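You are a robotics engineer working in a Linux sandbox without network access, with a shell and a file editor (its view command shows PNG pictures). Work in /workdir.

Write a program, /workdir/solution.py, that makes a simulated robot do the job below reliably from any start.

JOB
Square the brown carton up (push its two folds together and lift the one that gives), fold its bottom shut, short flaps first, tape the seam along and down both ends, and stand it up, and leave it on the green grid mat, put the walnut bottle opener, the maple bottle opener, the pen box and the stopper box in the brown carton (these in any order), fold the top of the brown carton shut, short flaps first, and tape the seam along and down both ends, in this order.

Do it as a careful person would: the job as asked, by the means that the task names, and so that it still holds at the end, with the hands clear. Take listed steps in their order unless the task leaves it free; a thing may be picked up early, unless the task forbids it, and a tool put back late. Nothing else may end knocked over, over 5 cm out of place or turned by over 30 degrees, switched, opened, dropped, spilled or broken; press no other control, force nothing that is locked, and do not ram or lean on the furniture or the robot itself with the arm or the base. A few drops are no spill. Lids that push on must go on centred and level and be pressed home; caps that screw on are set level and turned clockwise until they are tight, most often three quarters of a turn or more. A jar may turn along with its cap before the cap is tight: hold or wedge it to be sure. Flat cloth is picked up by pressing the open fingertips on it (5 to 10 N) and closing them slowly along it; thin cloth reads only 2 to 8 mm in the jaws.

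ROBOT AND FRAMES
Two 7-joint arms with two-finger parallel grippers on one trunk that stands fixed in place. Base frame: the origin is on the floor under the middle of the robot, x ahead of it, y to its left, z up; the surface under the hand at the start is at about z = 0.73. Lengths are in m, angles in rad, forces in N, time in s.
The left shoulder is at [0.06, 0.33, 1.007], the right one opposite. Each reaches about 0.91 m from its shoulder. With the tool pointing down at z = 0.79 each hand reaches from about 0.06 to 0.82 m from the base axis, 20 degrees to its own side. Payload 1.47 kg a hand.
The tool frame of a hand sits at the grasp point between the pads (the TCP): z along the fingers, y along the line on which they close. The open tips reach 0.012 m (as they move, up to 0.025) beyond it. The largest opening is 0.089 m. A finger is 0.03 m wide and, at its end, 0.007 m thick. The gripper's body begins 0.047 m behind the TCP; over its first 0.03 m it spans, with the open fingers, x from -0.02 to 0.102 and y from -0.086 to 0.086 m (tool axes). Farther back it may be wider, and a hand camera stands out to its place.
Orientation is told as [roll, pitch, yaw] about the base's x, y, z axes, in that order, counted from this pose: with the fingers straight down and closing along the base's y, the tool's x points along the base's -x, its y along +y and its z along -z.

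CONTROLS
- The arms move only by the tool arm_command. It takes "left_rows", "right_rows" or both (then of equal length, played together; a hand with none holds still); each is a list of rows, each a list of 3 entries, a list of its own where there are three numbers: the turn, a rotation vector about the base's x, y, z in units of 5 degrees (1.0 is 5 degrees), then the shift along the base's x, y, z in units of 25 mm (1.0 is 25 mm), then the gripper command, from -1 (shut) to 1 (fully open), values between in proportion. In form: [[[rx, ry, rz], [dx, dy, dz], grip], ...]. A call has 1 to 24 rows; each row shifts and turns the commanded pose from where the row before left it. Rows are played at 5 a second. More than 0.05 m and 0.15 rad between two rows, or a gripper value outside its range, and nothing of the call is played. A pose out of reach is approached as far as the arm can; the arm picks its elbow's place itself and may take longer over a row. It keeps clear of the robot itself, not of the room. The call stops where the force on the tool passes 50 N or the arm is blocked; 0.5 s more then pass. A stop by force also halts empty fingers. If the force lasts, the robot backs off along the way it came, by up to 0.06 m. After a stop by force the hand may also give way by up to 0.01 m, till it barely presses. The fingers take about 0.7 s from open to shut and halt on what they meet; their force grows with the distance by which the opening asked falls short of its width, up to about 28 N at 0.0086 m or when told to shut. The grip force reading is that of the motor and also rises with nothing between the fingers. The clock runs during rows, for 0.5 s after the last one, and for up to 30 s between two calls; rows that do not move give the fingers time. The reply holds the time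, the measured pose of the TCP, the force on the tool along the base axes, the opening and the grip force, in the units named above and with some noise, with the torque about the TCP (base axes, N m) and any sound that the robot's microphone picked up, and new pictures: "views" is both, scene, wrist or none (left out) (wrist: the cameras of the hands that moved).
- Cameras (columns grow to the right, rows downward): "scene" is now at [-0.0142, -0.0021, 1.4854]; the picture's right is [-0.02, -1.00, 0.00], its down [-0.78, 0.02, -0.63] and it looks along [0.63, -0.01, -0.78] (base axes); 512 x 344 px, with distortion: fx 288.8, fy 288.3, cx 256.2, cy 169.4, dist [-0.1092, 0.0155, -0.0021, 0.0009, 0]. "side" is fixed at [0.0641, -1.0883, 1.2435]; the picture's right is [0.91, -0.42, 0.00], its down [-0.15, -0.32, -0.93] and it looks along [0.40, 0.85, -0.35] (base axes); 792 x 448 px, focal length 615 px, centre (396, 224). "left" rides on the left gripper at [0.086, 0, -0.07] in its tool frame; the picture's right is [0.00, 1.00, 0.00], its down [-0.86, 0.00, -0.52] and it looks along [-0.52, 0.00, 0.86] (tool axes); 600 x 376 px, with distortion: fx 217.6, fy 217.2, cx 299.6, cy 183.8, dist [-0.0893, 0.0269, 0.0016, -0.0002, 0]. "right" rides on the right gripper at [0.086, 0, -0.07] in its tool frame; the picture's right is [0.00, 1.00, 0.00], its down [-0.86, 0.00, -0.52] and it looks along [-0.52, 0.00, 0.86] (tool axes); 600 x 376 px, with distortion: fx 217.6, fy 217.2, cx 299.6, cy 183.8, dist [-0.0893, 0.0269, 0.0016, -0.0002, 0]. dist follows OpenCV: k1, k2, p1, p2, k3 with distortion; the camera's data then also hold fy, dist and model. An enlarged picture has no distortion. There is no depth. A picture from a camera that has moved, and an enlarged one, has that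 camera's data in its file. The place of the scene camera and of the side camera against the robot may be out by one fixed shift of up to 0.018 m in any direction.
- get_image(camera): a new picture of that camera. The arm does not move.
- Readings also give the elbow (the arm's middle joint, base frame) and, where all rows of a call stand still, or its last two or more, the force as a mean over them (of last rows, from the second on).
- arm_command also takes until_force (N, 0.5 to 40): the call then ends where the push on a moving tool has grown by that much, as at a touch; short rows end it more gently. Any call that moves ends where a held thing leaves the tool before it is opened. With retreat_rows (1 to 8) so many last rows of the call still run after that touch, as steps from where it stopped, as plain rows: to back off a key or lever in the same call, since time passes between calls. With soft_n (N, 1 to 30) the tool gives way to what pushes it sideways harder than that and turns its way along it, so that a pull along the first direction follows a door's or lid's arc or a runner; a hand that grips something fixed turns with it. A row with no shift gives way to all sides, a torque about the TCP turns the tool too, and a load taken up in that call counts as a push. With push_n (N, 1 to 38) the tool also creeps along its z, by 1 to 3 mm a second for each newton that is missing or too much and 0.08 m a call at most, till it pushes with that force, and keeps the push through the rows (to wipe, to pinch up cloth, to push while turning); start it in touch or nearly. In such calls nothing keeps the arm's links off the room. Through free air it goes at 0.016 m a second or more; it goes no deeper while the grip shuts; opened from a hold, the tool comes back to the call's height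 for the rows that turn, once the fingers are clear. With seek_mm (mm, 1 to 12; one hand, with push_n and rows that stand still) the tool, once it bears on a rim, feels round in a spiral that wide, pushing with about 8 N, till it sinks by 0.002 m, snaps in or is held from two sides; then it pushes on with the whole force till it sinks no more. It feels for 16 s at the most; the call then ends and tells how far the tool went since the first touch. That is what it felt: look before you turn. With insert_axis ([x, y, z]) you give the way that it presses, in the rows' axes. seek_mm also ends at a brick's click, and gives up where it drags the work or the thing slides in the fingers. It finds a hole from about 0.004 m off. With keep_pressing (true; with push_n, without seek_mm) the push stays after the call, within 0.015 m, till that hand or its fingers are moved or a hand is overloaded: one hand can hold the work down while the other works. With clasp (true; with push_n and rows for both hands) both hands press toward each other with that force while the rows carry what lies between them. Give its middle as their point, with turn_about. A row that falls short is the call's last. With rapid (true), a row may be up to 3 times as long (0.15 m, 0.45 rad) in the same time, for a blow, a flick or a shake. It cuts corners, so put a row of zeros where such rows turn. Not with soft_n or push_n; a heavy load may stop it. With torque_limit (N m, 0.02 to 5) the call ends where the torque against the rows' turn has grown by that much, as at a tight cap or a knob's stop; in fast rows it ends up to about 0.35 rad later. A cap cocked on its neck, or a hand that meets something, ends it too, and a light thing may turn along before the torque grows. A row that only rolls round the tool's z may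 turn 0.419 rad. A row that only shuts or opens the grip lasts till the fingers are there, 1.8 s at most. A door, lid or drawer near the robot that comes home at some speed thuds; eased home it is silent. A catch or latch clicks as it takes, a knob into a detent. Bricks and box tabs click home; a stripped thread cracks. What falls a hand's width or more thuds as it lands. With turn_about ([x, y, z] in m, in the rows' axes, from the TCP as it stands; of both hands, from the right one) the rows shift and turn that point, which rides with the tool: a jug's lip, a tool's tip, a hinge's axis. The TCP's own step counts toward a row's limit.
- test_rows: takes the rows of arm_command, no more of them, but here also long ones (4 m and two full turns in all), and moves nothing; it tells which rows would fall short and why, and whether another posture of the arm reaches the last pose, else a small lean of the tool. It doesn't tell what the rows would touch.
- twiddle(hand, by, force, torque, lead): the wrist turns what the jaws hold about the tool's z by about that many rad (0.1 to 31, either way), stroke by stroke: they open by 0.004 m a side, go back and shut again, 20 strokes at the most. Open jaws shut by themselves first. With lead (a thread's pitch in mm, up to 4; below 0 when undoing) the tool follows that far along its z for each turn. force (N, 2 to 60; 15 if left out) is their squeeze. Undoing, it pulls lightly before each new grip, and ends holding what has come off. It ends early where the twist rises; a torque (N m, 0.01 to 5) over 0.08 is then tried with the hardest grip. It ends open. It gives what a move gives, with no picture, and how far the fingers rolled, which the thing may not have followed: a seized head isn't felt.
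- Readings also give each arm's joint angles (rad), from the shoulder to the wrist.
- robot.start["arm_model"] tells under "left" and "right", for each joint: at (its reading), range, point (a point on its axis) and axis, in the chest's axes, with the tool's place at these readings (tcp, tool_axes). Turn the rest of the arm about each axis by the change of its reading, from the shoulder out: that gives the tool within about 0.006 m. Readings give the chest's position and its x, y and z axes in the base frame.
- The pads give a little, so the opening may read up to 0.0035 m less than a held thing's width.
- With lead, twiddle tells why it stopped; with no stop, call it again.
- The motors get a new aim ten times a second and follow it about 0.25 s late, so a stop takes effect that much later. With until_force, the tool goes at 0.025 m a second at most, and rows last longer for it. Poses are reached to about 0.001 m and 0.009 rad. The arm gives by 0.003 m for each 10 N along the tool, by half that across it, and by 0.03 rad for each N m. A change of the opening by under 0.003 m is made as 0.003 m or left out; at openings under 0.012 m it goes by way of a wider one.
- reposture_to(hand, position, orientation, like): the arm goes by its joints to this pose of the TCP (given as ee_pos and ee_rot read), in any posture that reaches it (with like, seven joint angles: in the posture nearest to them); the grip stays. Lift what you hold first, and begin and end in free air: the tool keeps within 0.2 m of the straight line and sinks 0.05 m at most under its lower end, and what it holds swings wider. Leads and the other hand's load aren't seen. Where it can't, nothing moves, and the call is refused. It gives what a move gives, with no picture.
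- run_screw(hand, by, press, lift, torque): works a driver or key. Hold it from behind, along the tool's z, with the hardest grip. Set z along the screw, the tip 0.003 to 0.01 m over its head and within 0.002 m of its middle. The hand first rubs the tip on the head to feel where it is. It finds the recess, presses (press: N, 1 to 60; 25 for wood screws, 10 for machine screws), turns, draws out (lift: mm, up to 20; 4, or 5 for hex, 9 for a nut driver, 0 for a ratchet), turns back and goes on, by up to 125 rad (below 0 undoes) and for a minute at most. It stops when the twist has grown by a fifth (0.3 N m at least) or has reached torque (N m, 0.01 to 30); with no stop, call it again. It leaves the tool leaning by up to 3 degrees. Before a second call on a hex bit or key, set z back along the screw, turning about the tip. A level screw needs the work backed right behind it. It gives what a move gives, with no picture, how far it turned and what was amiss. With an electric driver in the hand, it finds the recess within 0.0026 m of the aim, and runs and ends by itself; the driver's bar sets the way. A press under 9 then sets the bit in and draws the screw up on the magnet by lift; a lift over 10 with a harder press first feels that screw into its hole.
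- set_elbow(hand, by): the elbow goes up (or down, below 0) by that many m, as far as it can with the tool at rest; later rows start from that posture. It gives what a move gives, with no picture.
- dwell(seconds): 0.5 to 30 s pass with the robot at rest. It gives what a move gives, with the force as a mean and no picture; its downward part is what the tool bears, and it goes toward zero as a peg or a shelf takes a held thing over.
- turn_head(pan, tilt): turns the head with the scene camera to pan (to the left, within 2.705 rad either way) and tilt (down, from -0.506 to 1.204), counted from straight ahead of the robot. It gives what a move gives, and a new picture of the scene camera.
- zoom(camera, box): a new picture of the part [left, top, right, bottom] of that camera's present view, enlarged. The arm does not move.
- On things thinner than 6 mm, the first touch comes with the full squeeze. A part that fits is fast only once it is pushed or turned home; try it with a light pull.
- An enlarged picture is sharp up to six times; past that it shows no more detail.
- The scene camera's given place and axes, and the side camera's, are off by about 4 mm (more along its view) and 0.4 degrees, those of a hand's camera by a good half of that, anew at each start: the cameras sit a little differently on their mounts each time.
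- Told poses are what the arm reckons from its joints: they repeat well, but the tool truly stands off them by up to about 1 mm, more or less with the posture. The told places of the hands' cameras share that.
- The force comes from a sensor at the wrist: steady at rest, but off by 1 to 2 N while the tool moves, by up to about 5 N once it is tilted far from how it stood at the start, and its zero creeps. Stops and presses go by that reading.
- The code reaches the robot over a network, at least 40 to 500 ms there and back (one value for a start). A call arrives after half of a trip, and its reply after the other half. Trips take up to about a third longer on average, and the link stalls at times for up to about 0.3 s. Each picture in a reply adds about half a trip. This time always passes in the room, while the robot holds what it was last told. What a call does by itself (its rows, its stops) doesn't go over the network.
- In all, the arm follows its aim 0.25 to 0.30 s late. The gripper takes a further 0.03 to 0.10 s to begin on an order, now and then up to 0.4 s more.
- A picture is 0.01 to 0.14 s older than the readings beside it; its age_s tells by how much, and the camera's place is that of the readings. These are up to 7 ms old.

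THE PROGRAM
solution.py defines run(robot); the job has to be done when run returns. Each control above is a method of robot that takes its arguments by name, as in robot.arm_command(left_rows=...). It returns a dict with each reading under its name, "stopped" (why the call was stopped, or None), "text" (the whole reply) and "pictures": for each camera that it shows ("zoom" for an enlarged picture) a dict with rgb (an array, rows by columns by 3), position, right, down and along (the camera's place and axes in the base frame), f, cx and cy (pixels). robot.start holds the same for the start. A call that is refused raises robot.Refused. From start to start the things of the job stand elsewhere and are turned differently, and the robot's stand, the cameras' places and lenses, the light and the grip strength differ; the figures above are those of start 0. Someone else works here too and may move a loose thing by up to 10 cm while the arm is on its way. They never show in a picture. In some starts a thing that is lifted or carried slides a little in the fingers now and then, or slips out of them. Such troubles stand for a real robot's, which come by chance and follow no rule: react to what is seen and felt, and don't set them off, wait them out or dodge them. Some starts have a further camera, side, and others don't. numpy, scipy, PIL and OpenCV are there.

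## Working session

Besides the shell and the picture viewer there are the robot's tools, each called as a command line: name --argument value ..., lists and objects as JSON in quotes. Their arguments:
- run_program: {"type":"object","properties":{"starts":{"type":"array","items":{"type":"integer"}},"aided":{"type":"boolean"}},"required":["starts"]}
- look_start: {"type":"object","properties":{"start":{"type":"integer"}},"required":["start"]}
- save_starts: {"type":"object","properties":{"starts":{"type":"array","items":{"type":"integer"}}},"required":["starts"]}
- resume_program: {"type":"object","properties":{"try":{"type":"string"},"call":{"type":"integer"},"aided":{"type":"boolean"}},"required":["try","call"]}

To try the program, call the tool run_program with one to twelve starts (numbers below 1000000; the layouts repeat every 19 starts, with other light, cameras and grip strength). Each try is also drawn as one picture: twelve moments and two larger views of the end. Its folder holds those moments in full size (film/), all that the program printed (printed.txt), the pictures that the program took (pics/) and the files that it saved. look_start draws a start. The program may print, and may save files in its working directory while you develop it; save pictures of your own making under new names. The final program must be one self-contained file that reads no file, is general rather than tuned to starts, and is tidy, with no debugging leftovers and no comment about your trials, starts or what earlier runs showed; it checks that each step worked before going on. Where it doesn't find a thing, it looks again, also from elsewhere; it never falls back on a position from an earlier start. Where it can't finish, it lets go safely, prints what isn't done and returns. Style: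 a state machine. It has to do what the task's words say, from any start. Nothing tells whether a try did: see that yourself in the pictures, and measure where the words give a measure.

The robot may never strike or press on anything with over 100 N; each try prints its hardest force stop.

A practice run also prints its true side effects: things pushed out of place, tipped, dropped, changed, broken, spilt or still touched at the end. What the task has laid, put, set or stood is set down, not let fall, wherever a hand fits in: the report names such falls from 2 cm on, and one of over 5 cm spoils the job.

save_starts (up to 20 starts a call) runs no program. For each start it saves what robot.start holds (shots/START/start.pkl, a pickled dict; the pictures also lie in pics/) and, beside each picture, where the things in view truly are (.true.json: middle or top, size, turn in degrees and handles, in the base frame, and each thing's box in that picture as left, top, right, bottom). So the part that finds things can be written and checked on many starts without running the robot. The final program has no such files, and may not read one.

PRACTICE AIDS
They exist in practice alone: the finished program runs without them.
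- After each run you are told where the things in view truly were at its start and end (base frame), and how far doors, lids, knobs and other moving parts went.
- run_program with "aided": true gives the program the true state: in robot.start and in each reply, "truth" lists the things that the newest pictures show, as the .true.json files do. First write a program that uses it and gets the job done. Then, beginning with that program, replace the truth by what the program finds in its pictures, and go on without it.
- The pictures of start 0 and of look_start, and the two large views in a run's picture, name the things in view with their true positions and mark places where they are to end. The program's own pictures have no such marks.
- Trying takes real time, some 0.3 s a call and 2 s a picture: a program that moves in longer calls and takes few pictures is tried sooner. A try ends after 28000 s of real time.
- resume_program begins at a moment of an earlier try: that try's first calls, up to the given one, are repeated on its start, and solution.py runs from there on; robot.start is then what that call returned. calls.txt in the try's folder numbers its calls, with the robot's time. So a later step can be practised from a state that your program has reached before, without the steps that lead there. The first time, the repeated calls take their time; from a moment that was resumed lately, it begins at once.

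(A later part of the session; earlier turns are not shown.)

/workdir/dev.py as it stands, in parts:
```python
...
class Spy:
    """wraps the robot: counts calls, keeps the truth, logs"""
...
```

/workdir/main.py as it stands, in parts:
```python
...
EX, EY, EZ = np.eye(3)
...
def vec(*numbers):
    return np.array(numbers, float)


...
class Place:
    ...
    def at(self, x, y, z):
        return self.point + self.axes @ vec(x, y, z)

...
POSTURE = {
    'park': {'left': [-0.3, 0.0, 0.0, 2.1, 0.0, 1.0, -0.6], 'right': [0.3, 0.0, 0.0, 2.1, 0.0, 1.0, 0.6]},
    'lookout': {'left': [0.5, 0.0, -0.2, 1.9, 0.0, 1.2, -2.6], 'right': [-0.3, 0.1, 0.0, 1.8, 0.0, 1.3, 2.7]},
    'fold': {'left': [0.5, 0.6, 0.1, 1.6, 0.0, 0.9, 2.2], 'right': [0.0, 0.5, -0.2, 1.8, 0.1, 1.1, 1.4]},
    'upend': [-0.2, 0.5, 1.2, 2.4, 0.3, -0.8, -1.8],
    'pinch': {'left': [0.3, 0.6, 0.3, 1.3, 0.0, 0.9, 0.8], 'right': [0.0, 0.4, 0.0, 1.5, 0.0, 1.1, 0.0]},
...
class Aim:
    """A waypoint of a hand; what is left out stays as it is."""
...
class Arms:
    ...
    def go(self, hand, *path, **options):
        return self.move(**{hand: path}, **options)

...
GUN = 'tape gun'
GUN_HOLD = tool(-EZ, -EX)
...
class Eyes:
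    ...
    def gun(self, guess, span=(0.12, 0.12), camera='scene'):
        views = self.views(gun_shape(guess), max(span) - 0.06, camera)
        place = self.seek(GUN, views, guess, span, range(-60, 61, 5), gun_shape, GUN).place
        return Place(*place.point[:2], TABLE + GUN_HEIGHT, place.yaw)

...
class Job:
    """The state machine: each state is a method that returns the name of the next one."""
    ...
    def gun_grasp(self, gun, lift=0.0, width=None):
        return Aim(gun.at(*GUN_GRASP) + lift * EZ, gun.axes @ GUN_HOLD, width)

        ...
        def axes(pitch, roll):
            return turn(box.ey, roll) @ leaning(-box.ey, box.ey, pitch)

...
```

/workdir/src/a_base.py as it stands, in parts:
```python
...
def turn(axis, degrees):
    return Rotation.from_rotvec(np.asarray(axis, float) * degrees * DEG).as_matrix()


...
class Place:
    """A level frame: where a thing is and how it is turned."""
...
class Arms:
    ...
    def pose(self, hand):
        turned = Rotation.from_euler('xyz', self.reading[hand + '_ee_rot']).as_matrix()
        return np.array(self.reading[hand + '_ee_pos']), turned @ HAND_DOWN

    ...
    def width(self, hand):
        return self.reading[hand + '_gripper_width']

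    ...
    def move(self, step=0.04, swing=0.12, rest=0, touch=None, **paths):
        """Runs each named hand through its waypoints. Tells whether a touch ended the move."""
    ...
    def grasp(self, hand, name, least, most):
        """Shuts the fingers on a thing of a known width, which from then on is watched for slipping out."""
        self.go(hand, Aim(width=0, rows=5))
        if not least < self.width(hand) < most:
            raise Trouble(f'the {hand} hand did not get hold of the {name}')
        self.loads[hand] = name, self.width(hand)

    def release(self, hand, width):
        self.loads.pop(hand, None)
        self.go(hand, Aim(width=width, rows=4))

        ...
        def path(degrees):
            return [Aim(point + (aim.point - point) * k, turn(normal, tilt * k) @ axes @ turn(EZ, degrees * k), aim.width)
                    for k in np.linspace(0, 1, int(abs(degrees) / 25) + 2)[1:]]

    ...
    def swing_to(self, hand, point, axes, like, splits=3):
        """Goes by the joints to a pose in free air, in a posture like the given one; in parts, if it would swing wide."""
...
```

run_program --starts '[35,29,32,25,33]' --aided true

```text
start 35: the program ran to its end; ended at 94 s after 40 calls; force stops 0; side effects: none; picture: runs/052_start35/film.png
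truly, at the start (base frame, m): brown carton middle [0.514, -0.198, 0.732], turned -82.0 degrees; green grid mat top [0.538, -0.16, 0.73], turned -90.0 degrees; walnut bottle opener middle [0.45, 0.081, 0.741], turned -125.0 degrees; brown carton inside top [0.472, -0.203, 0.808], turned -82.0 degrees; maple bottle opener middle [0.536, 0.315, 0.741], turned 5.0 degrees; pen box middle [0.73, 0.128, 0.743], turned -8.0 degrees; stopper box middle [0.844, 0.06, 0.749], turned 179.0 degrees; brown carton back top flap middle [0.619, -0.335, 0.741], turned to 0.0 degrees (shut 90.0, open 0.0); brown carton back wall middle [0.533, -0.346, 0.741], turned to 178.0 degrees (shut 90.0, open 0.0); brown carton right wall middle [0.538, -0.381, 0.734], turned to 2.0 degrees (shut 90.0, open 0.0); brown carton front top flap middle [0.599, -0.186, 0.732], turned to 0.0 degrees (shut 90.0, open 0.0); brown carton left top flap middle [0.591, -0.152, 0.738], turned to 0.0 degrees (shut 90.0, open 0.0); brown carton left wall middle [0.509, -0.163, 0.738], turned to 2.0 degrees (shut 90.0, open 0.0); brown carton back bottom flap middle [0.448, -0.357, 0.741], turned to 0.0 degrees (shut 90.0, open 0.0); brown carton right bottom flap middle [0.456, -0.392, 0.734], turned to -0.0 degrees (shut 90.0, open 0.0); brown carton front bottom flap middle [0.428, -0.209, 0.732], turned to 0.0 degrees (shut 90.0, open 0.0)
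truly, at the end (base frame, m): brown carton middle [0.514, -0.198, 0.732], turned -82.0 degrees; green grid mat top [0.538, -0.16, 0.73], turned -90.0 degrees; walnut bottle opener middle [0.45, 0.081, 0.741], turned -125.0 degrees; brown carton inside top [0.472, -0.203, 0.808], turned -82.0 degrees; maple bottle opener middle [0.536, 0.315, 0.741], turned 5.0 degrees; pen box middle [0.73, 0.128, 0.743], turned -8.0 degrees; stopper box middle [0.844, 0.06, 0.749], turned 179.0 degrees; red tape gun middle [0.56, -0.505, 0.759], turned -16.0 degrees; brown carton right bottom flap middle [0.456, -0.392, 0.734], turned to -0.0 degrees (shut 90.0, open 0.0); brown carton right wall middle [0.538, -0.381, 0.734], turned to 2.0 degrees (shut 90.0, open 0.0); brown carton back bottom flap middle [0.448, -0.357, 0.741], turned to 0.0 degrees (shut 90.0, open 0.0); brown carton back wall middle [0.533, -0.346, 0.741], turned to 178.0 degrees (shut 90.0, open 0.0); brown carton back top flap middle [0.619, -0.335, 0.741], turned to 0.0 degrees (shut 90.0, open 0.0); brown carton front bottom flap middle [0.428, -0.209, 0.732], turned to 0.0 degrees (shut 90.0, open 0.0); brown carton front top flap middle [0.599, -0.186, 0.732], turned to 0.0 degrees (shut 90.0, open 0.0); brown carton left bottom flap middle [0.427, -0.174, 0.738], turned to 0.0 degrees (shut 90.0, open 0.0)
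truly, parts that move: brown carton back top flap turns from 90 (shut) to 0 (open) degrees: 0 at the start, 0 to 0 on the way, 0 at the end; brown carton back wall turns from 90 (shut) to 0 (open) degrees: 178 at the start, 178 to 178 on the way, 178 at the end; brown carton right wall turns from 90 (shut) to 0 (open) degrees: 2 at the start, 2 to 2 on the way, 2 at the end; brown carton front top flap turns from 90 (shut) to 0 (open) degrees: 0 at the start, 0 to 0 on the way, 0 at the end; brown carton left top flap turns from 90 (shut) to 0 (open) degrees: 0 at the start, 0 to 0 on the way, 0 at the end; brown carton left wall turns from 90 (shut) to 0 (open) degrees: 2 at the start, 2 to 2 on the way, 2 at the end; brown carton back bottom flap turns from 90 (shut) to 0 (open) degrees: 0 at the start, 0 to 0 on the way, 0 at the end; brown carton right bottom flap turns from 90 (shut) to 0 (open) degrees: -0 at the start, -0 to -0 on the way, -0 at the end
g -40/-0.2 | up -40/-0.0 | T0.34 hold -40/-0.5 | move -40/-0.6 | swing -41/-0.5 | back -41/-0.3 | down -40/0.4 | 
g -55/-0.2 | up -55/-0.3 | T0.36 hold -55/-0.3 | move -56/-0.3 | swing -56/-0.2 | back -56/-0.2 | down -56/0.3 |

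start 29: the program ran to its end; ended at 73 s after 39 calls; force stops 0; side effects: none; picture: runs/052_start29/film.png
truly, at the start (base frame, m): brown carton middle [0.488, 0.015, 0.732], turned -90.0 degrees; green grid mat top [0.488, -0.06, 0.73], turned -90.0 degrees; walnut bottle opener middle [0.431, 0.193, 0.741], turned 74.0 degrees; brown carton inside top [0.446, 0.015, 0.808], turned -90.0 degrees; maple bottle opener middle [0.408, 0.33, 0.741], turned 25.0 degrees; pen box middle [0.553, 0.255, 0.743], turned -180.0 degrees; stopper box middle [0.658, 0.238, 0.749], turned -25.0 degrees; brown carton back wall middle [0.488, -0.135, 0.741], turned to 178.0 degrees (shut 90.0, open 0.0); brown carton back top flap middle [0.574, -0.135, 0.741], turned to 0.0 degrees (shut 90.0, open 0.0); brown carton front top flap middle [0.574, 0.015, 0.732], turned to 0.0 degrees (shut 90.0, open 0.0); brown carton left wall middle [0.488, 0.05, 0.738], turned to 2.0 degrees (shut 90.0, open 0.0); brown carton left top flap middle [0.57, 0.05, 0.738], turned to 0.0 degrees (shut 90.0, open 0.0); brown carton back bottom flap middle [0.402, -0.135, 0.741], turned to 0.0 degrees (shut 90.0, open 0.0); brown carton front bottom flap middle [0.402, 0.015, 0.732], turned to 0.0 degrees (shut 90.0, open 0.0); brown carton left bottom flap middle [0.406, 0.05, 0.738], turned to 0.0 degrees (shut 90.0, open 0.0); carton leaflet middle [0.837, -0.08, 0.863], turned -90.0 degrees
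truly, at the end (base frame, m): brown carton middle [0.488, 0.015, 0.732], turned -90.0 degrees; green grid mat top [0.488, -0.06, 0.73], turned -90.0 degrees; walnut bottle opener middle [0.431, 0.193, 0.741], turned 74.0 degrees; brown carton inside top [0.446, 0.015, 0.808], turned -90.0 degrees; maple bottle opener middle [0.408, 0.33, 0.741], turned 25.0 degrees; pen box middle [0.553, 0.255, 0.743], turned -180.0 degrees; stopper box middle [0.658, 0.238, 0.749], turned -25.0 degrees; red tape gun middle [0.513, -0.372, 0.759], turned 5.0 degrees; brown carton right wall middle [0.488, -0.17, 0.734], turned to 2.0 degrees (shut 90.0, open 0.0); brown carton right bottom flap middle [0.406, -0.17, 0.734], turned to -0.0 degrees (shut 90.0, open 0.0); brown carton right top flap middle [0.57, -0.17, 0.734], turned to -0.0 degrees (shut 90.0, open 0.0); brown carton back wall middle [0.488, -0.135, 0.741], turned to 178.0 degrees (shut 90.0, open 0.0); brown carton back bottom flap middle [0.402, -0.135, 0.741], turned to 0.0 degrees (shut 90.0, open 0.0); brown carton back top flap middle [0.574, -0.135, 0.741], turned to 0.0 degrees (shut 90.0, open 0.0); brown carton left wall middle [0.488, 0.05, 0.738], turned to 2.0 degrees (shut 90.0, open 0.0); brown carton left bottom flap middle [0.406, 0.05, 0.738], turned to 0.0 degrees (shut 90.0, open 0.0)
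truly, parts that move: brown carton back wall turns from 90 (shut) to 0 (open) degrees: 178 at the start, 178 to 178 on the way, 178 at the end; brown carton back top flap turns from 90 (shut) to 0 (open) degrees: 0 at the start, 0 to 0 on the way, 0 at the end; brown carton front top flap turns from 90 (shut) to 0 (open) degrees: 0 at the start, 0 to 0 on the way, 0 at the end; brown carton left wall turns from 90 (shut) to 0 (open) degrees: 2 at the start, 2 to 2 on the way, 2 at the end; brown carton left top flap turns from 90 (shut) to 0 (open) degrees: 0 at the start, 0 to 0 on the way, 0 at the end; brown carton back bottom flap turns from 90 (shut) to 0 (open) degrees: 0 at the start, 0 to 0 on the way, 0 at the end; brown carton front bottom flap turns from 90 (shut) to 0 (open) degrees: 0 at the start, 0 to 0 on the way, 0 at the end; brown carton left bottom flap turns from 90 (shut) to 0 (open) degrees: 0 at the start, 0 to 0 on the way, 0 at the end
g -40/-0.2 | up -40/-0.3 | T0.28 hold -40/-0.3 | move -40/-0.1 | swing -41/-0.4 | back -40/-0.1 | down -41/0.1 | 
g -56/-0.2 | up -56/0.2 | T0.32 hold -56/-0.4 | move -56/-0.3 | swing -56/-0.3 | back -56/-0.3 | down -56/0.2 |

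start 32: the program ran to its end; ended at 73 s after 35 calls; force stops 0; side effects: none; picture: runs/052_start32/film.png
truly, at the start (base frame, m): brown carton middle [0.569, -0.078, 0.732], turned -110.0 degrees; green grid mat top [0.588, -0.11, 0.73], turned -90.0 degrees; walnut bottle opener middle [0.505, 0.165, 0.741], turned -121.0 degrees; brown carton inside top [0.529, -0.064, 0.808], turned -110.0 degrees; maple bottle opener middle [0.491, 0.307, 0.741], turned 119.0 degrees; pen box middle [0.669, 0.28, 0.743], turned -5.0 degrees; stopper box middle [0.789, 0.199, 0.749], turned 59.0 degrees; brown carton back bottom flap middle [0.436, -0.19, 0.741], turned to 0.0 degrees (shut 90.0, open 0.0); brown carton front bottom flap middle [0.488, -0.049, 0.732], turned to 0.0 degrees (shut 90.0, open 0.0); brown carton left bottom flap middle [0.503, -0.017, 0.738], turned to 0.0 degrees (shut 90.0, open 0.0); brown carton back wall middle [0.518, -0.219, 0.741], turned to 178.0 degrees (shut 90.0, open 0.0); brown carton left wall middle [0.581, -0.045, 0.738], turned to 2.0 degrees (shut 90.0, open 0.0); brown carton back top flap middle [0.599, -0.248, 0.741], turned to 0.0 degrees (shut 90.0, open 0.0); brown carton front top flap middle [0.65, -0.108, 0.732], turned to 0.0 degrees (shut 90.0, open 0.0); brown carton left top flap middle [0.658, -0.073, 0.738], turned to 0.0 degrees (shut 90.0, open 0.0)
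truly, at the end (base frame, m): brown carton middle [0.569, -0.078, 0.732], turned -110.0 degrees; green grid mat top [0.588, -0.11, 0.73], turned -90.0 degrees; walnut bottle opener middle [0.505, 0.165, 0.741], turned -121.0 degrees; brown carton inside top [0.529, -0.064, 0.808], turned -110.0 degrees; maple bottle opener middle [0.491, 0.307, 0.741], turned 119.0 degrees; pen box middle [0.669, 0.28, 0.743], turned -5.0 degrees; stopper box middle [0.789, 0.199, 0.749], turned 59.0 degrees; red tape gun middle [0.613, -0.429, 0.759], turned 8.0 degrees; brown carton right top flap middle [0.583, -0.28, 0.734], turned to -0.0 degrees (shut 90.0, open 0.0); brown carton back top flap middle [0.599, -0.248, 0.741], turned to 0.0 degrees (shut 90.0, open 0.0); brown carton right wall middle [0.505, -0.252, 0.734], turned to 2.0 degrees (shut 90.0, open 0.0); brown carton back wall middle [0.518, -0.219, 0.741], turned to 178.0 degrees (shut 90.0, open 0.0); brown carton right bottom flap middle [0.428, -0.224, 0.734], turned to -0.0 degrees (shut 90.0, open 0.0); brown carton back bottom flap middle [0.436, -0.19, 0.741], turned to 0.0 degrees (shut 90.0, open 0.0); brown carton front top flap middle [0.65, -0.108, 0.732], turned to 0.0 degrees (shut 90.0, open 0.0); brown carton left bottom flap middle [0.503, -0.017, 0.738], turned to 0.0 degrees (shut 90.0, open 0.0)
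truly, parts that move: brown carton back bottom flap turns from 90 (shut) to 0 (open) degrees: 0 at the start, 0 to 0 on the way, 0 at the end; brown carton front bottom flap turns from 90 (shut) to 0 (open) degrees: 0 at the start, 0 to 0 on the way, 0 at the end; brown carton left bottom flap turns from 90 (shut) to 0 (open) degrees: 0 at the start, 0 to 0 on the way, 0 at the end; brown carton back wall turns from 90 (shut) to 0 (open) degrees: 178 at the start, 178 to 178 on the way, 178 at the end; brown carton left wall turns from 90 (shut) to 0 (open) degrees: 2 at the start, 2 to 2 on the way, 2 at the end; brown carton back top flap turns from 90 (shut) to 0 (open) degrees: 0 at the start, 0 to 0 on the way, 0 at the end; brown carton front top flap turns from 90 (shut) to 0 (open) degrees: 0 at the start, 0 to 0 on the way, 0 at the end; brown carton left top flap turns from 90 (shut) to 0 (open) degrees: 0 at the start, 0 to 0 on the way, 0 at the end
g -41/-0.3 | up -42/3.5 | T0.28 hold -42/6.0 | move -45/36.8 | swing -45/36.9 | back -45/36.5 | down -42/0.3 | 
g -55/0.1 | up -55/0.0 | T0.35 hold -55/-0.1 | move -56/0.1 | swing -56/0.1 | back -56/0.3 | down -57/0.8 |

start 25: the program ran to its end; ended at 88 s after 39 calls; force stops 0; side effects: none; picture: runs/052_start25/film.png
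truly, at the start (base frame, m): brown carton middle [0.548, -0.13, 0.732], turned -67.0 degrees; green grid mat top [0.538, -0.21, 0.73], turned -90.0 degrees; walnut bottle opener middle [0.474, 0.089, 0.741], turned -154.0 degrees; brown carton inside top [0.509, -0.147, 0.808], turned -67.0 degrees; maple bottle opener middle [0.463, 0.24, 0.741], turned 170.0 degrees; pen box middle [0.575, 0.112, 0.743], turned -167.0 degrees; stopper box middle [0.829, 0.031, 0.749], turned -12.0 degrees; brown carton front bottom flap middle [0.468, -0.164, 0.732], turned to 0.0 degrees (shut 90.0, open 0.0); brown carton back bottom flap middle [0.526, -0.302, 0.741], turned to 0.0 degrees (shut 90.0, open 0.0); brown carton left bottom flap middle [0.458, -0.13, 0.738], turned to 0.0 degrees (shut 90.0, open 0.0); brown carton back wall middle [0.606, -0.268, 0.741], turned to 178.0 degrees (shut 90.0, open 0.0); brown carton left wall middle [0.534, -0.098, 0.738], turned to 2.0 degrees (shut 90.0, open 0.0); brown carton right bottom flap middle [0.544, -0.333, 0.734], turned to -0.0 degrees (shut 90.0, open 0.0); brown carton front top flap middle [0.628, -0.097, 0.732], turned to 0.0 degrees (shut 90.0, open 0.0); brown carton left top flap middle [0.61, -0.066, 0.738], turned to 0.0 degrees (shut 90.0, open 0.0); brown carton back top flap middle [0.686, -0.235, 0.741], turned to 0.0 degrees (shut 90.0, open 0.0)
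truly, at the end (base frame, m): brown carton middle [0.548, -0.13, 0.732], turned -67.0 degrees; green grid mat top [0.538, -0.21, 0.73], turned -90.0 degrees; walnut bottle opener middle [0.474, 0.089, 0.741], turned -154.0 degrees; brown carton inside top [0.509, -0.147, 0.808], turned -67.0 degrees; maple bottle opener middle [0.463, 0.24, 0.741], turned 170.0 degrees; pen box middle [0.575, 0.112, 0.743], turned -167.0 degrees; stopper box middle [0.829, 0.031, 0.749], turned -12.0 degrees; red tape gun middle [0.54, -0.48, 0.759], turned -4.0 degrees; brown carton right bottom flap middle [0.544, -0.333, 0.734], turned to -0.0 degrees (shut 90.0, open 0.0); brown carton back bottom flap middle [0.526, -0.302, 0.741], turned to 0.0 degrees (shut 90.0, open 0.0); brown carton back wall middle [0.606, -0.268, 0.741], turned to 178.0 degrees (shut 90.0, open 0.0); brown carton right top flap middle [0.696, -0.269, 0.734], turned to -0.0 degrees (shut 90.0, open 0.0); brown carton back top flap middle [0.686, -0.235, 0.741], turned to 0.0 degrees (shut 90.0, open 0.0); brown carton front bottom flap middle [0.468, -0.164, 0.732], turned to 0.0 degrees (shut 90.0, open 0.0); brown carton left bottom flap middle [0.458, -0.13, 0.738], turned to 0.0 degrees (shut 90.0, open 0.0); carton leaflet middle [0.877, -0.348, 0.863], turned -100.0 degrees
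truly, parts that move: brown carton front bottom flap turns from 90 (shut) to 0 (open) degrees: 0 at the start, 0 to 0 on the way, 0 at the end; brown carton back bottom flap turns from 90 (shut) to 0 (open) degrees: 0 at the start, 0 to 0 on the way, 0 at the end; brown carton left bottom flap turns from 90 (shut) to 0 (open) degrees: 0 at the start, 0 to 0 on the way, 0 at the end; brown carton back wall turns from 90 (shut) to 0 (open) degrees: 178 at the start, 178 to 178 on the way, 178 at the end; brown carton left wall turns from 90 (shut) to 0 (open) degrees: 2 at the start, 2 to 2 on the way, 2 at the end; brown carton right bottom flap turns from 90 (shut) to 0 (open) degrees: -0 at the start, -0 to -0 on the way, -0 at the end; brown carton front top flap turns from 90 (shut) to 0 (open) degrees: 0 at the start, 0 to 0 on the way, 0 at the end; brown carton left top flap turns from 90 (shut) to 0 (open) degrees: 0 at the start, 0 to 0 on the way, 0 at the end
g -40/-0.1 | up -40/0.0 | T0.19 hold -41/-0.0 | move -40/-0.1 | swing -40/0.2 | back -40/0.2 | down -41/0.4 | 
g -55/-0.2 | up -55/-0.4 | T0.27 hold -55/-0.3 | move -54/-0.4 | swing -55/-0.1 | back -55/-0.2 | down -55/0.4 |

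start 33: the program ran to its end; ended at 72 s after 35 calls; force stops 0; side effects: none; picture: runs/052_start33/film.png
truly, at the start (base frame, m): brown carton middle [0.586, -0.155, 0.732], turned -87.0 degrees; green grid mat top [0.538, -0.21, 0.73], turned -90.0 degrees; walnut bottle opener middle [0.539, 0.045, 0.741], turned -98.0 degrees; brown carton inside top [0.544, -0.156, 0.808], turned -87.0 degrees; maple bottle opener middle [0.526, 0.178, 0.741], turned 73.0 degrees; pen box middle [0.702, 0.049, 0.743], turned -106.0 degrees; stopper box middle [0.723, 0.208, 0.749], turned 49.0 degrees; brown carton back bottom flap middle [0.506, -0.308, 0.741], turned to 0.0 degrees (shut 90.0, open 0.0); brown carton back wall middle [0.592, -0.304, 0.741], turned to 178.0 degrees (shut 90.0, open 0.0); brown carton right bottom flap middle [0.512, -0.343, 0.734], turned to -0.0 degrees (shut 90.0, open 0.0); brown carton right wall middle [0.594, -0.34, 0.734], turned to 2.0 degrees (shut 90.0, open 0.0); brown carton back top flap middle [0.679, -0.3, 0.741], turned to 0.0 degrees (shut 90.0, open 0.0); red tape gun middle [0.572, -0.496, 0.759], turned 30.0 degrees; brown carton front bottom flap middle [0.5, -0.158, 0.732], turned to 0.0 degrees (shut 90.0, open 0.0); brown carton left bottom flap middle [0.502, -0.123, 0.738], turned to 0.0 degrees (shut 90.0, open 0.0); brown carton left wall middle [0.584, -0.119, 0.738], turned to 2.0 degrees (shut 90.0, open 0.0)
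truly, at the end (base frame, m): brown carton middle [0.586, -0.155, 0.732], turned -87.0 degrees; green grid mat top [0.538, -0.21, 0.73], turned -90.0 degrees; walnut bottle opener middle [0.539, 0.045, 0.741], turned -98.0 degrees; brown carton inside top [0.544, -0.156, 0.808], turned -87.0 degrees; maple bottle opener middle [0.526, 0.178, 0.741], turned 73.0 degrees; pen box middle [0.702, 0.049, 0.743], turned -106.0 degrees; stopper box middle [0.723, 0.208, 0.749], turned 49.0 degrees; red tape gun middle [0.574, -0.494, 0.759], turned 30.0 degrees; brown carton right bottom flap middle [0.512, -0.343, 0.734], turned to -0.0 degrees (shut 90.0, open 0.0); brown carton right wall middle [0.594, -0.34, 0.734], turned to 2.0 degrees (shut 90.0, open 0.0); brown carton back bottom flap middle [0.506, -0.308, 0.741], turned to 0.0 degrees (shut 90.0, open 0.0); brown carton back wall middle [0.592, -0.304, 0.741], turned to 178.0 degrees (shut 90.0, open 0.0); brown carton back top flap middle [0.679, -0.3, 0.741], turned to 0.0 degrees (shut 90.0, open 0.0); catcher bottom middle [0.588, 0.627, 0.762], turned -90.0 degrees; brown carton front bottom flap middle [0.5, -0.158, 0.732], turned to 0.0 degrees (shut 90.0, open 0.0)
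truly, parts that move: brown carton back bottom flap turns from 90 (shut) to 0 (open) degrees: 0 at the start, 0 to 0 on the way, 0 at the end; brown carton back wall turns from 90 (shut) to 0 (open) degrees: 178 at the start, 178 to 178 on the way, 178 at the end; brown carton right bottom flap turns from 90 (shut) to 0 (open) degrees: -0 at the start, -0 to -0 on the way, -0 at the end; brown carton right wall turns from 90 (shut) to 0 (open) degrees: 2 at the start, 2 to 2 on the way, 2 at the end; brown carton back top flap turns from 90 (shut) to 0 (open) degrees: 0 at the start, 0 to 0 on the way, 0 at the end; brown carton front bottom flap turns from 90 (shut) to 0 (open) degrees: 0 at the start, 0 to 0 on the way, 0 at the end; brown carton left bottom flap turns from 90 (shut) to 0 (open) degrees: 0 at the start, 0 to 0 on the way, 0 at the end; brown carton left wall turns from 90 (shut) to 0 (open) degrees: 2 at the start, 2 to 2 on the way, 2 at the end
g -41/0.2 | up -40/0.4 | T0.30 hold -41/1.0 | move -41/1.7 | swing -42/1.7 | back -42/2.2 | down -41/1.0 | 
g -56/-0.0 | up -55/-0.1 | T0.33 hold -55/-0.1 | move -55/0.2 | swing -56/0.0 | back -55/0.1 | down -55/0.7 |
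```

```bash
cd /workdir; cat > solution.py <<'E'
import sys; sys.path.insert(0,'/workdir')
from dev import *
np.set_printoptions(precision=2)
def run(robot):
    spy=Spy(robot); M.Eyes=TruthEyes; J=spy.job=M.Job(spy); A=J.arms; J.box=Place(0.55,-0.15,0.854,15)
    A.move(left=[Aim(vec(0.45,0.3,1.03))],right=[Aim(vec(0.48,-0.5,1.03))])
    def inh():
        t=spy.truth['red tape gun']; p,R=A.pose('right'); c=R.T@(np.array(t['centre'])-p); h=R.T@(np.array(t['handles'][0])-p)
        d=h-c; return '%.1f'%np.degrees(np.arctan2(-d[2],d[0]))
    T=lambda:(A.axes['right'].T@A.reading['right_ft_torque'])[1]
    spy.get_image(camera='right'); t=spy.truth['red tape gun']; gun=Place(*t['centre'],t['yaw'])
    a=J.gun_grasp(gun,0.16); A.swing_to('right',a.point,a.axes,POSTURE['gun']); spy.get_image(camera='right')
    for gx,gy,gz,yaw in ((-.04,0,.005,0),(-.04,0,.005,0),(-.055,0,.005,0),(-.055,0,.005,2),(-.055,0,.005,-2),(-.055,.003,.005,0),(-.055,-.003,.005,0),(-.055,0,0.0,0),(-.055,0,.01,0),(-.045,0,0,0),(-.045,0,0,2),(-.045,0,0,-2),(-.045,0,0.002,0)):
        t=spy.truth['red tape gun']; gun=Place(*t['centre'],t['yaw'])
        g=Aim(gun.at(gx,-0.017+gy,gz),turn(EZ,yaw)@gun.axes@GUN_HOLD,0.045)
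        A.go('right',Aim(g.point+0.04*EZ,g.axes,0.045),g,step=0.015,rest=2); t0=T(); A.grasp('right',GUN,0.018,0.028); w=A.width('right')
        A.go('right',Aim(g.point+0.02*EZ),step=0.008,rest=5); t1=T()-t0; r1=inh()
        o=[]
        for ang in (9,13):
            A.go('right',Aim(g.point+0.012*EZ,turn(gun.ey,ang)@g.axes),swing=0.03,rest=2); o.append('%.2f@%s'%(T()-t0,inh()))
        print((gx,gy,gz,yaw),'w%.4f hold %.2f@%s'%(w,t1,r1),*o)
        A.go('right',Aim(g.point+0.004*EZ,turn(gun.ey,4)@g.axes),step=0.005,swing=0.06); A.release('right',0.045); A.go('right',Aim(g.point+0.04*EZ,g.axes))
E
```

```text
(no output)
```

run_program --starts '[32,25]' --aided true

```text
start 32: the program ran to its end; ended at 194 s after 108 calls; force stops 0; side effects: none; picture: runs/053_start32/film.png
truly, at the start (base frame, m): brown carton middle [0.569, -0.078, 0.732], turned -110.0 degrees; green grid mat top [0.588, -0.11, 0.73], turned -90.0 degrees; walnut bottle opener middle [0.505, 0.165, 0.741], turned -121.0 degrees; brown carton inside top [0.529, -0.064, 0.808], turned -110.0 degrees; maple bottle opener middle [0.491, 0.307, 0.741], turned 119.0 degrees; pen box middle [0.669, 0.28, 0.743], turned -5.0 degrees; stopper box middle [0.789, 0.199, 0.749], turned 59.0 degrees; brown carton back bottom flap middle [0.436, -0.19, 0.741], turned to 0.0 degrees (shut 90.0, open 0.0); brown carton front bottom flap middle [0.488, -0.049, 0.732], turned to 0.0 degrees (shut 90.0, open 0.0); brown carton left bottom flap middle [0.503, -0.017, 0.738], turned to 0.0 degrees (shut 90.0, open 0.0); brown carton back wall middle [0.518, -0.219, 0.741], turned to 178.0 degrees (shut 90.0, open 0.0); brown carton left wall middle [0.581, -0.045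, 0.738], turned to 2.0 degrees (shut 90.0, open 0.0); brown carton back top flap middle [0.599, -0.248, 0.741], turned to 0.0 degrees (shut 90.0, open 0.0); brown carton front top flap middle [0.65, -0.108, 0.732], turned to 0.0 degrees (shut 90.0, open 0.0); brown carton left top flap middle [0.658, -0.073, 0.738], turned to 0.0 degrees (shut 90.0, open 0.0)
truly, at the end (base frame, m): brown carton middle [0.569, -0.078, 0.732], turned -110.0 degrees; green grid mat top [0.588, -0.11, 0.73], turned -90.0 degrees; walnut bottle opener middle [0.505, 0.165, 0.741], turned -121.0 degrees; brown carton inside top [0.529, -0.064, 0.808], turned -110.0 degrees; maple bottle opener middle [0.491, 0.307, 0.741], turned 119.0 degrees; pen box middle [0.669, 0.28, 0.743], turned -5.0 degrees; stopper box middle [0.789, 0.199, 0.749], turned 59.0 degrees; red tape gun middle [0.595, -0.445, 0.759], turned 18.0 degrees; brown carton right top flap middle [0.583, -0.28, 0.734], turned to -0.0 degrees (shut 90.0, open 0.0); brown carton right wall middle [0.505, -0.252, 0.734], turned to 2.0 degrees (shut 90.0, open 0.0); brown carton back top flap middle [0.599, -0.248, 0.741], turned to 0.0 degrees (shut 90.0, open 0.0); brown carton back wall middle [0.518, -0.219, 0.741], turned to 178.0 degrees (shut 90.0, open 0.0); brown carton back bottom flap middle [0.436, -0.19, 0.741], turned to 0.0 degrees (shut 90.0, open 0.0); brown carton front top flap middle [0.65, -0.108, 0.732], turned to 0.0 degrees (shut 90.0, open 0.0); brown carton left top flap middle [0.658, -0.073, 0.738], turned to 0.0 degrees (shut 90.0, open 0.0); brown carton left bottom flap middle [0.503, -0.017, 0.738], turned to 0.0 degrees (shut 90.0, open 0.0)
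truly, parts that move: brown carton back bottom flap turns from 90 (shut) to 0 (open) degrees: 0 at the start, 0 to 0 on the way, 0 at the end; brown carton front bottom flap turns from 90 (shut) to 0 (open) degrees: 0 at the start, 0 to 0 on the way, 0 at the end; brown carton left bottom flap turns from 90 (shut) to 0 (open) degrees: 0 at the start, 0 to 0 on the way, 0 at the end; brown carton back wall turns from 90 (shut) to 0 (open) degrees: 178 at the start, 178 to 178 on the way, 178 at the end; brown carton left wall turns from 90 (shut) to 0 (open) degrees: 2 at the start, 2 to 2 on the way, 2 at the end; brown carton back top flap turns from 90 (shut) to 0 (open) degrees: 0 at the start, 0 to 0 on the way, 0 at the end; brown carton front top flap turns from 90 (shut) to 0 (open) degrees: 0 at the start, 0 to 0 on the way, 0 at the end; brown carton left top flap turns from 90 (shut) to 0 (open) degrees: 0 at the start, 0 to 0 on the way, 0 at the end
(-0.04, 0, 0.005, 0) w0.0221 hold 0.28@1.8 -0.17@-3.8 -0.29@-7.7
(-0.04, 0, 0.005, 0) w0.0221 hold 0.26@5.9 -0.38@-3.5 -0.40@-7.7
(-0.055, 0, 0.005, 0) w0.0221 hold 0.33@0.5 -0.32@-4.2 -0.22@-7.6
(-0.055, 0, 0.005, 2) w0.0221 hold 0.35@0.0 -0.30@-4.2 -0.31@-7.6
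(-0.055, 0, 0.005, -2) w0.0221 hold 0.33@0.4 -0.29@-3.6 -0.19@-7.2
(-0.055, 0.003, 0.005, 0) w0.0221 hold 0.33@0.5 -0.16@-3.7 -0.23@-7.6
(-0.055, -0.003, 0.005, 0) w0.0221 hold 0.37@0.6 -0.25@-3.8 -0.19@-7.7
(-0.055, 0, 0.0, 0) w0.0221 hold 0.32@0.4 -0.47@-3.2 -0.51@-7.4
(-0.055, 0, 0.01, 0) w0.0221 hold 0.35@0.4 -0.34@-3.7 -0.27@-7.9
(-0.045, 0, 0, 0) w0.0221 hold 0.19@6.7 -0.21@-4.7 -0.33@-8.6
(-0.045, 0, 0, 2) w0.0221 hold 0.18@6.8 -0.15@-4.7 -0.27@-8.2
(-0.045, 0, 0, -2) w0.0221 hold 0.07@6.7 -0.10@-4.1 -0.17@-8.9
(-0.045, 0, 0.002, 0) w0.0221 hold 0.15@6.8 -0.20@-5.1 -0.26@-8.8

start 25: the program ran to its end; ended at 229 s after 108 calls; force stops 0; side effects: none; picture: runs/053_start25/film.png
truly, at the start (base frame, m): brown carton middle [0.548, -0.13, 0.732], turned -67.0 degrees; green grid mat top [0.538, -0.21, 0.73], turned -90.0 degrees; walnut bottle opener middle [0.474, 0.089, 0.741], turned -154.0 degrees; brown carton inside top [0.509, -0.147, 0.808], turned -67.0 degrees; maple bottle opener middle [0.463, 0.24, 0.741], turned 170.0 degrees; pen box middle [0.575, 0.112, 0.743], turned -167.0 degrees; stopper box middle [0.829, 0.031, 0.749], turned -12.0 degrees; brown carton front bottom flap middle [0.468, -0.164, 0.732], turned to 0.0 degrees (shut 90.0, open 0.0); brown carton back bottom flap middle [0.526, -0.302, 0.741], turned to 0.0 degrees (shut 90.0, open 0.0); brown carton left bottom flap middle [0.458, -0.13, 0.738], turned to 0.0 degrees (shut 90.0, open 0.0); brown carton back wall middle [0.606, -0.268, 0.741], turned to 178.0 degrees (shut 90.0, open 0.0); brown carton left wall middle [0.534, -0.098, 0.738], turned to 2.0 degrees (shut 90.0, open 0.0); brown carton right bottom flap middle [0.544, -0.333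, 0.734], turned to -0.0 degrees (shut 90.0, open 0.0); brown carton front top flap middle [0.628, -0.097, 0.732], turned to 0.0 degrees (shut 90.0, open 0.0); brown carton left top flap middle [0.61, -0.066, 0.738], turned to 0.0 degrees (shut 90.0, open 0.0); brown carton back top flap middle [0.686, -0.235, 0.741], turned to 0.0 degrees (shut 90.0, open 0.0)
truly, at the end (base frame, m): brown carton middle [0.548, -0.13, 0.732], turned -67.0 degrees; green grid mat top [0.538, -0.21, 0.73], turned -90.0 degrees; walnut bottle opener middle [0.474, 0.089, 0.741], turned -154.0 degrees; brown carton inside top [0.509, -0.147, 0.808], turned -67.0 degrees; maple bottle opener middle [0.463, 0.24, 0.741], turned 170.0 degrees; pen box middle [0.575, 0.112, 0.743], turned -167.0 degrees; stopper box middle [0.829, 0.031, 0.749], turned -12.0 degrees; red tape gun middle [0.513, -0.488, 0.759], turned 0.0 degrees; brown carton right bottom flap middle [0.544, -0.333, 0.734], turned to -0.0 degrees (shut 90.0, open 0.0); brown carton back bottom flap middle [0.526, -0.302, 0.741], turned to 0.0 degrees (shut 90.0, open 0.0); brown carton back wall middle [0.606, -0.268, 0.741], turned to 178.0 degrees (shut 90.0, open 0.0); brown carton right top flap middle [0.696, -0.269, 0.734], turned to -0.0 degrees (shut 90.0, open 0.0); brown carton front bottom flap middle [0.468, -0.164, 0.732], turned to 0.0 degrees (shut 90.0, open 0.0); brown carton back top flap middle [0.686, -0.235, 0.741], turned to 0.0 degrees (shut 90.0, open 0.0); brown carton left bottom flap middle [0.458, -0.13, 0.738], turned to 0.0 degrees (shut 90.0, open 0.0); carton leaflet middle [0.864, -0.351, 0.863], turned -103.0 degrees
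truly, parts that move: brown carton front bottom flap turns from 90 (shut) to 0 (open) degrees: 0 at the start, 0 to 0 on the way, 0 at the end; brown carton back bottom flap turns from 90 (shut) to 0 (open) degrees: 0 at the start, 0 to 0 on the way, 0 at the end; brown carton left bottom flap turns from 90 (shut) to 0 (open) degrees: 0 at the start, 0 to 0 on the way, 0 at the end; brown carton back wall turns from 90 (shut) to 0 (open) degrees: 178 at the start, 178 to 178 on the way, 178 at the end; brown carton left wall turns from 90 (shut) to 0 (open) degrees: 2 at the start, 2 to 2 on the way, 2 at the end; brown carton right bottom flap turns from 90 (shut) to 0 (open) degrees: -0 at the start, -0 to -0 on the way, -0 at the end; brown carton front top flap turns from 90 (shut) to 0 (open) degrees: 0 at the start, 0 to 0 on the way, 0 at the end; brown carton left top flap turns from 90 (shut) to 0 (open) degrees: 0 at the start, 0 to 0 on the way, 0 at the end
(-0.04, 0, 0.005, 0) w0.0219 hold 0.31@0.2 -0.40@-2.9 -0.35@-8.0
(-0.04, 0, 0.005, 0) w0.0219 hold 0.28@0.1 -0.43@-3.6 -0.35@-7.1
(-0.055, 0, 0.005, 0) w0.0219 hold 0.34@-0.1 -0.44@-3.6 -0.06@-8.5
(-0.055, 0, 0.005, 2) w0.0219 hold 0.34@0.4 -0.39@-3.7 -0.21@-8.0
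(-0.055, 0, 0.005, -2) w0.0219 hold 0.36@-0.4 -0.29@-3.2 -0.22@-7.6
(-0.055, 0.003, 0.005, 0) w0.0219 hold 0.36@0.2 -0.32@-3.7 -0.35@-7.8
(-0.055, -0.003, 0.005, 0) w0.0219 hold 0.34@-0.5 -0.42@-3.1 -0.32@-7.7
(-0.055, 0, 0.0, 0) w0.0219 hold 0.36@-0.3 -0.54@-3.3 -0.41@-7.0
(-0.055, 0, 0.01, 0) w0.0219 hold 0.35@-0.7 -0.49@-2.8 -0.47@-7.5
(-0.045, 0, 0, 0) w0.0219 hold 0.26@1.5 -0.37@-3.8 -0.35@-7.9
(-0.045, 0, 0, 2) w0.0219 hold 0.33@1.1 -0.29@-4.4 -0.37@-7.3
(-0.045, 0, 0, -2) w0.0219 hold 0.36@1.0 -0.30@-4.2 -0.50@-8.1
(-0.045, 0, 0.002, 0) w0.0219 hold 0.34@-0.2 -0.37@-3.8 -0.42@-8.1
```

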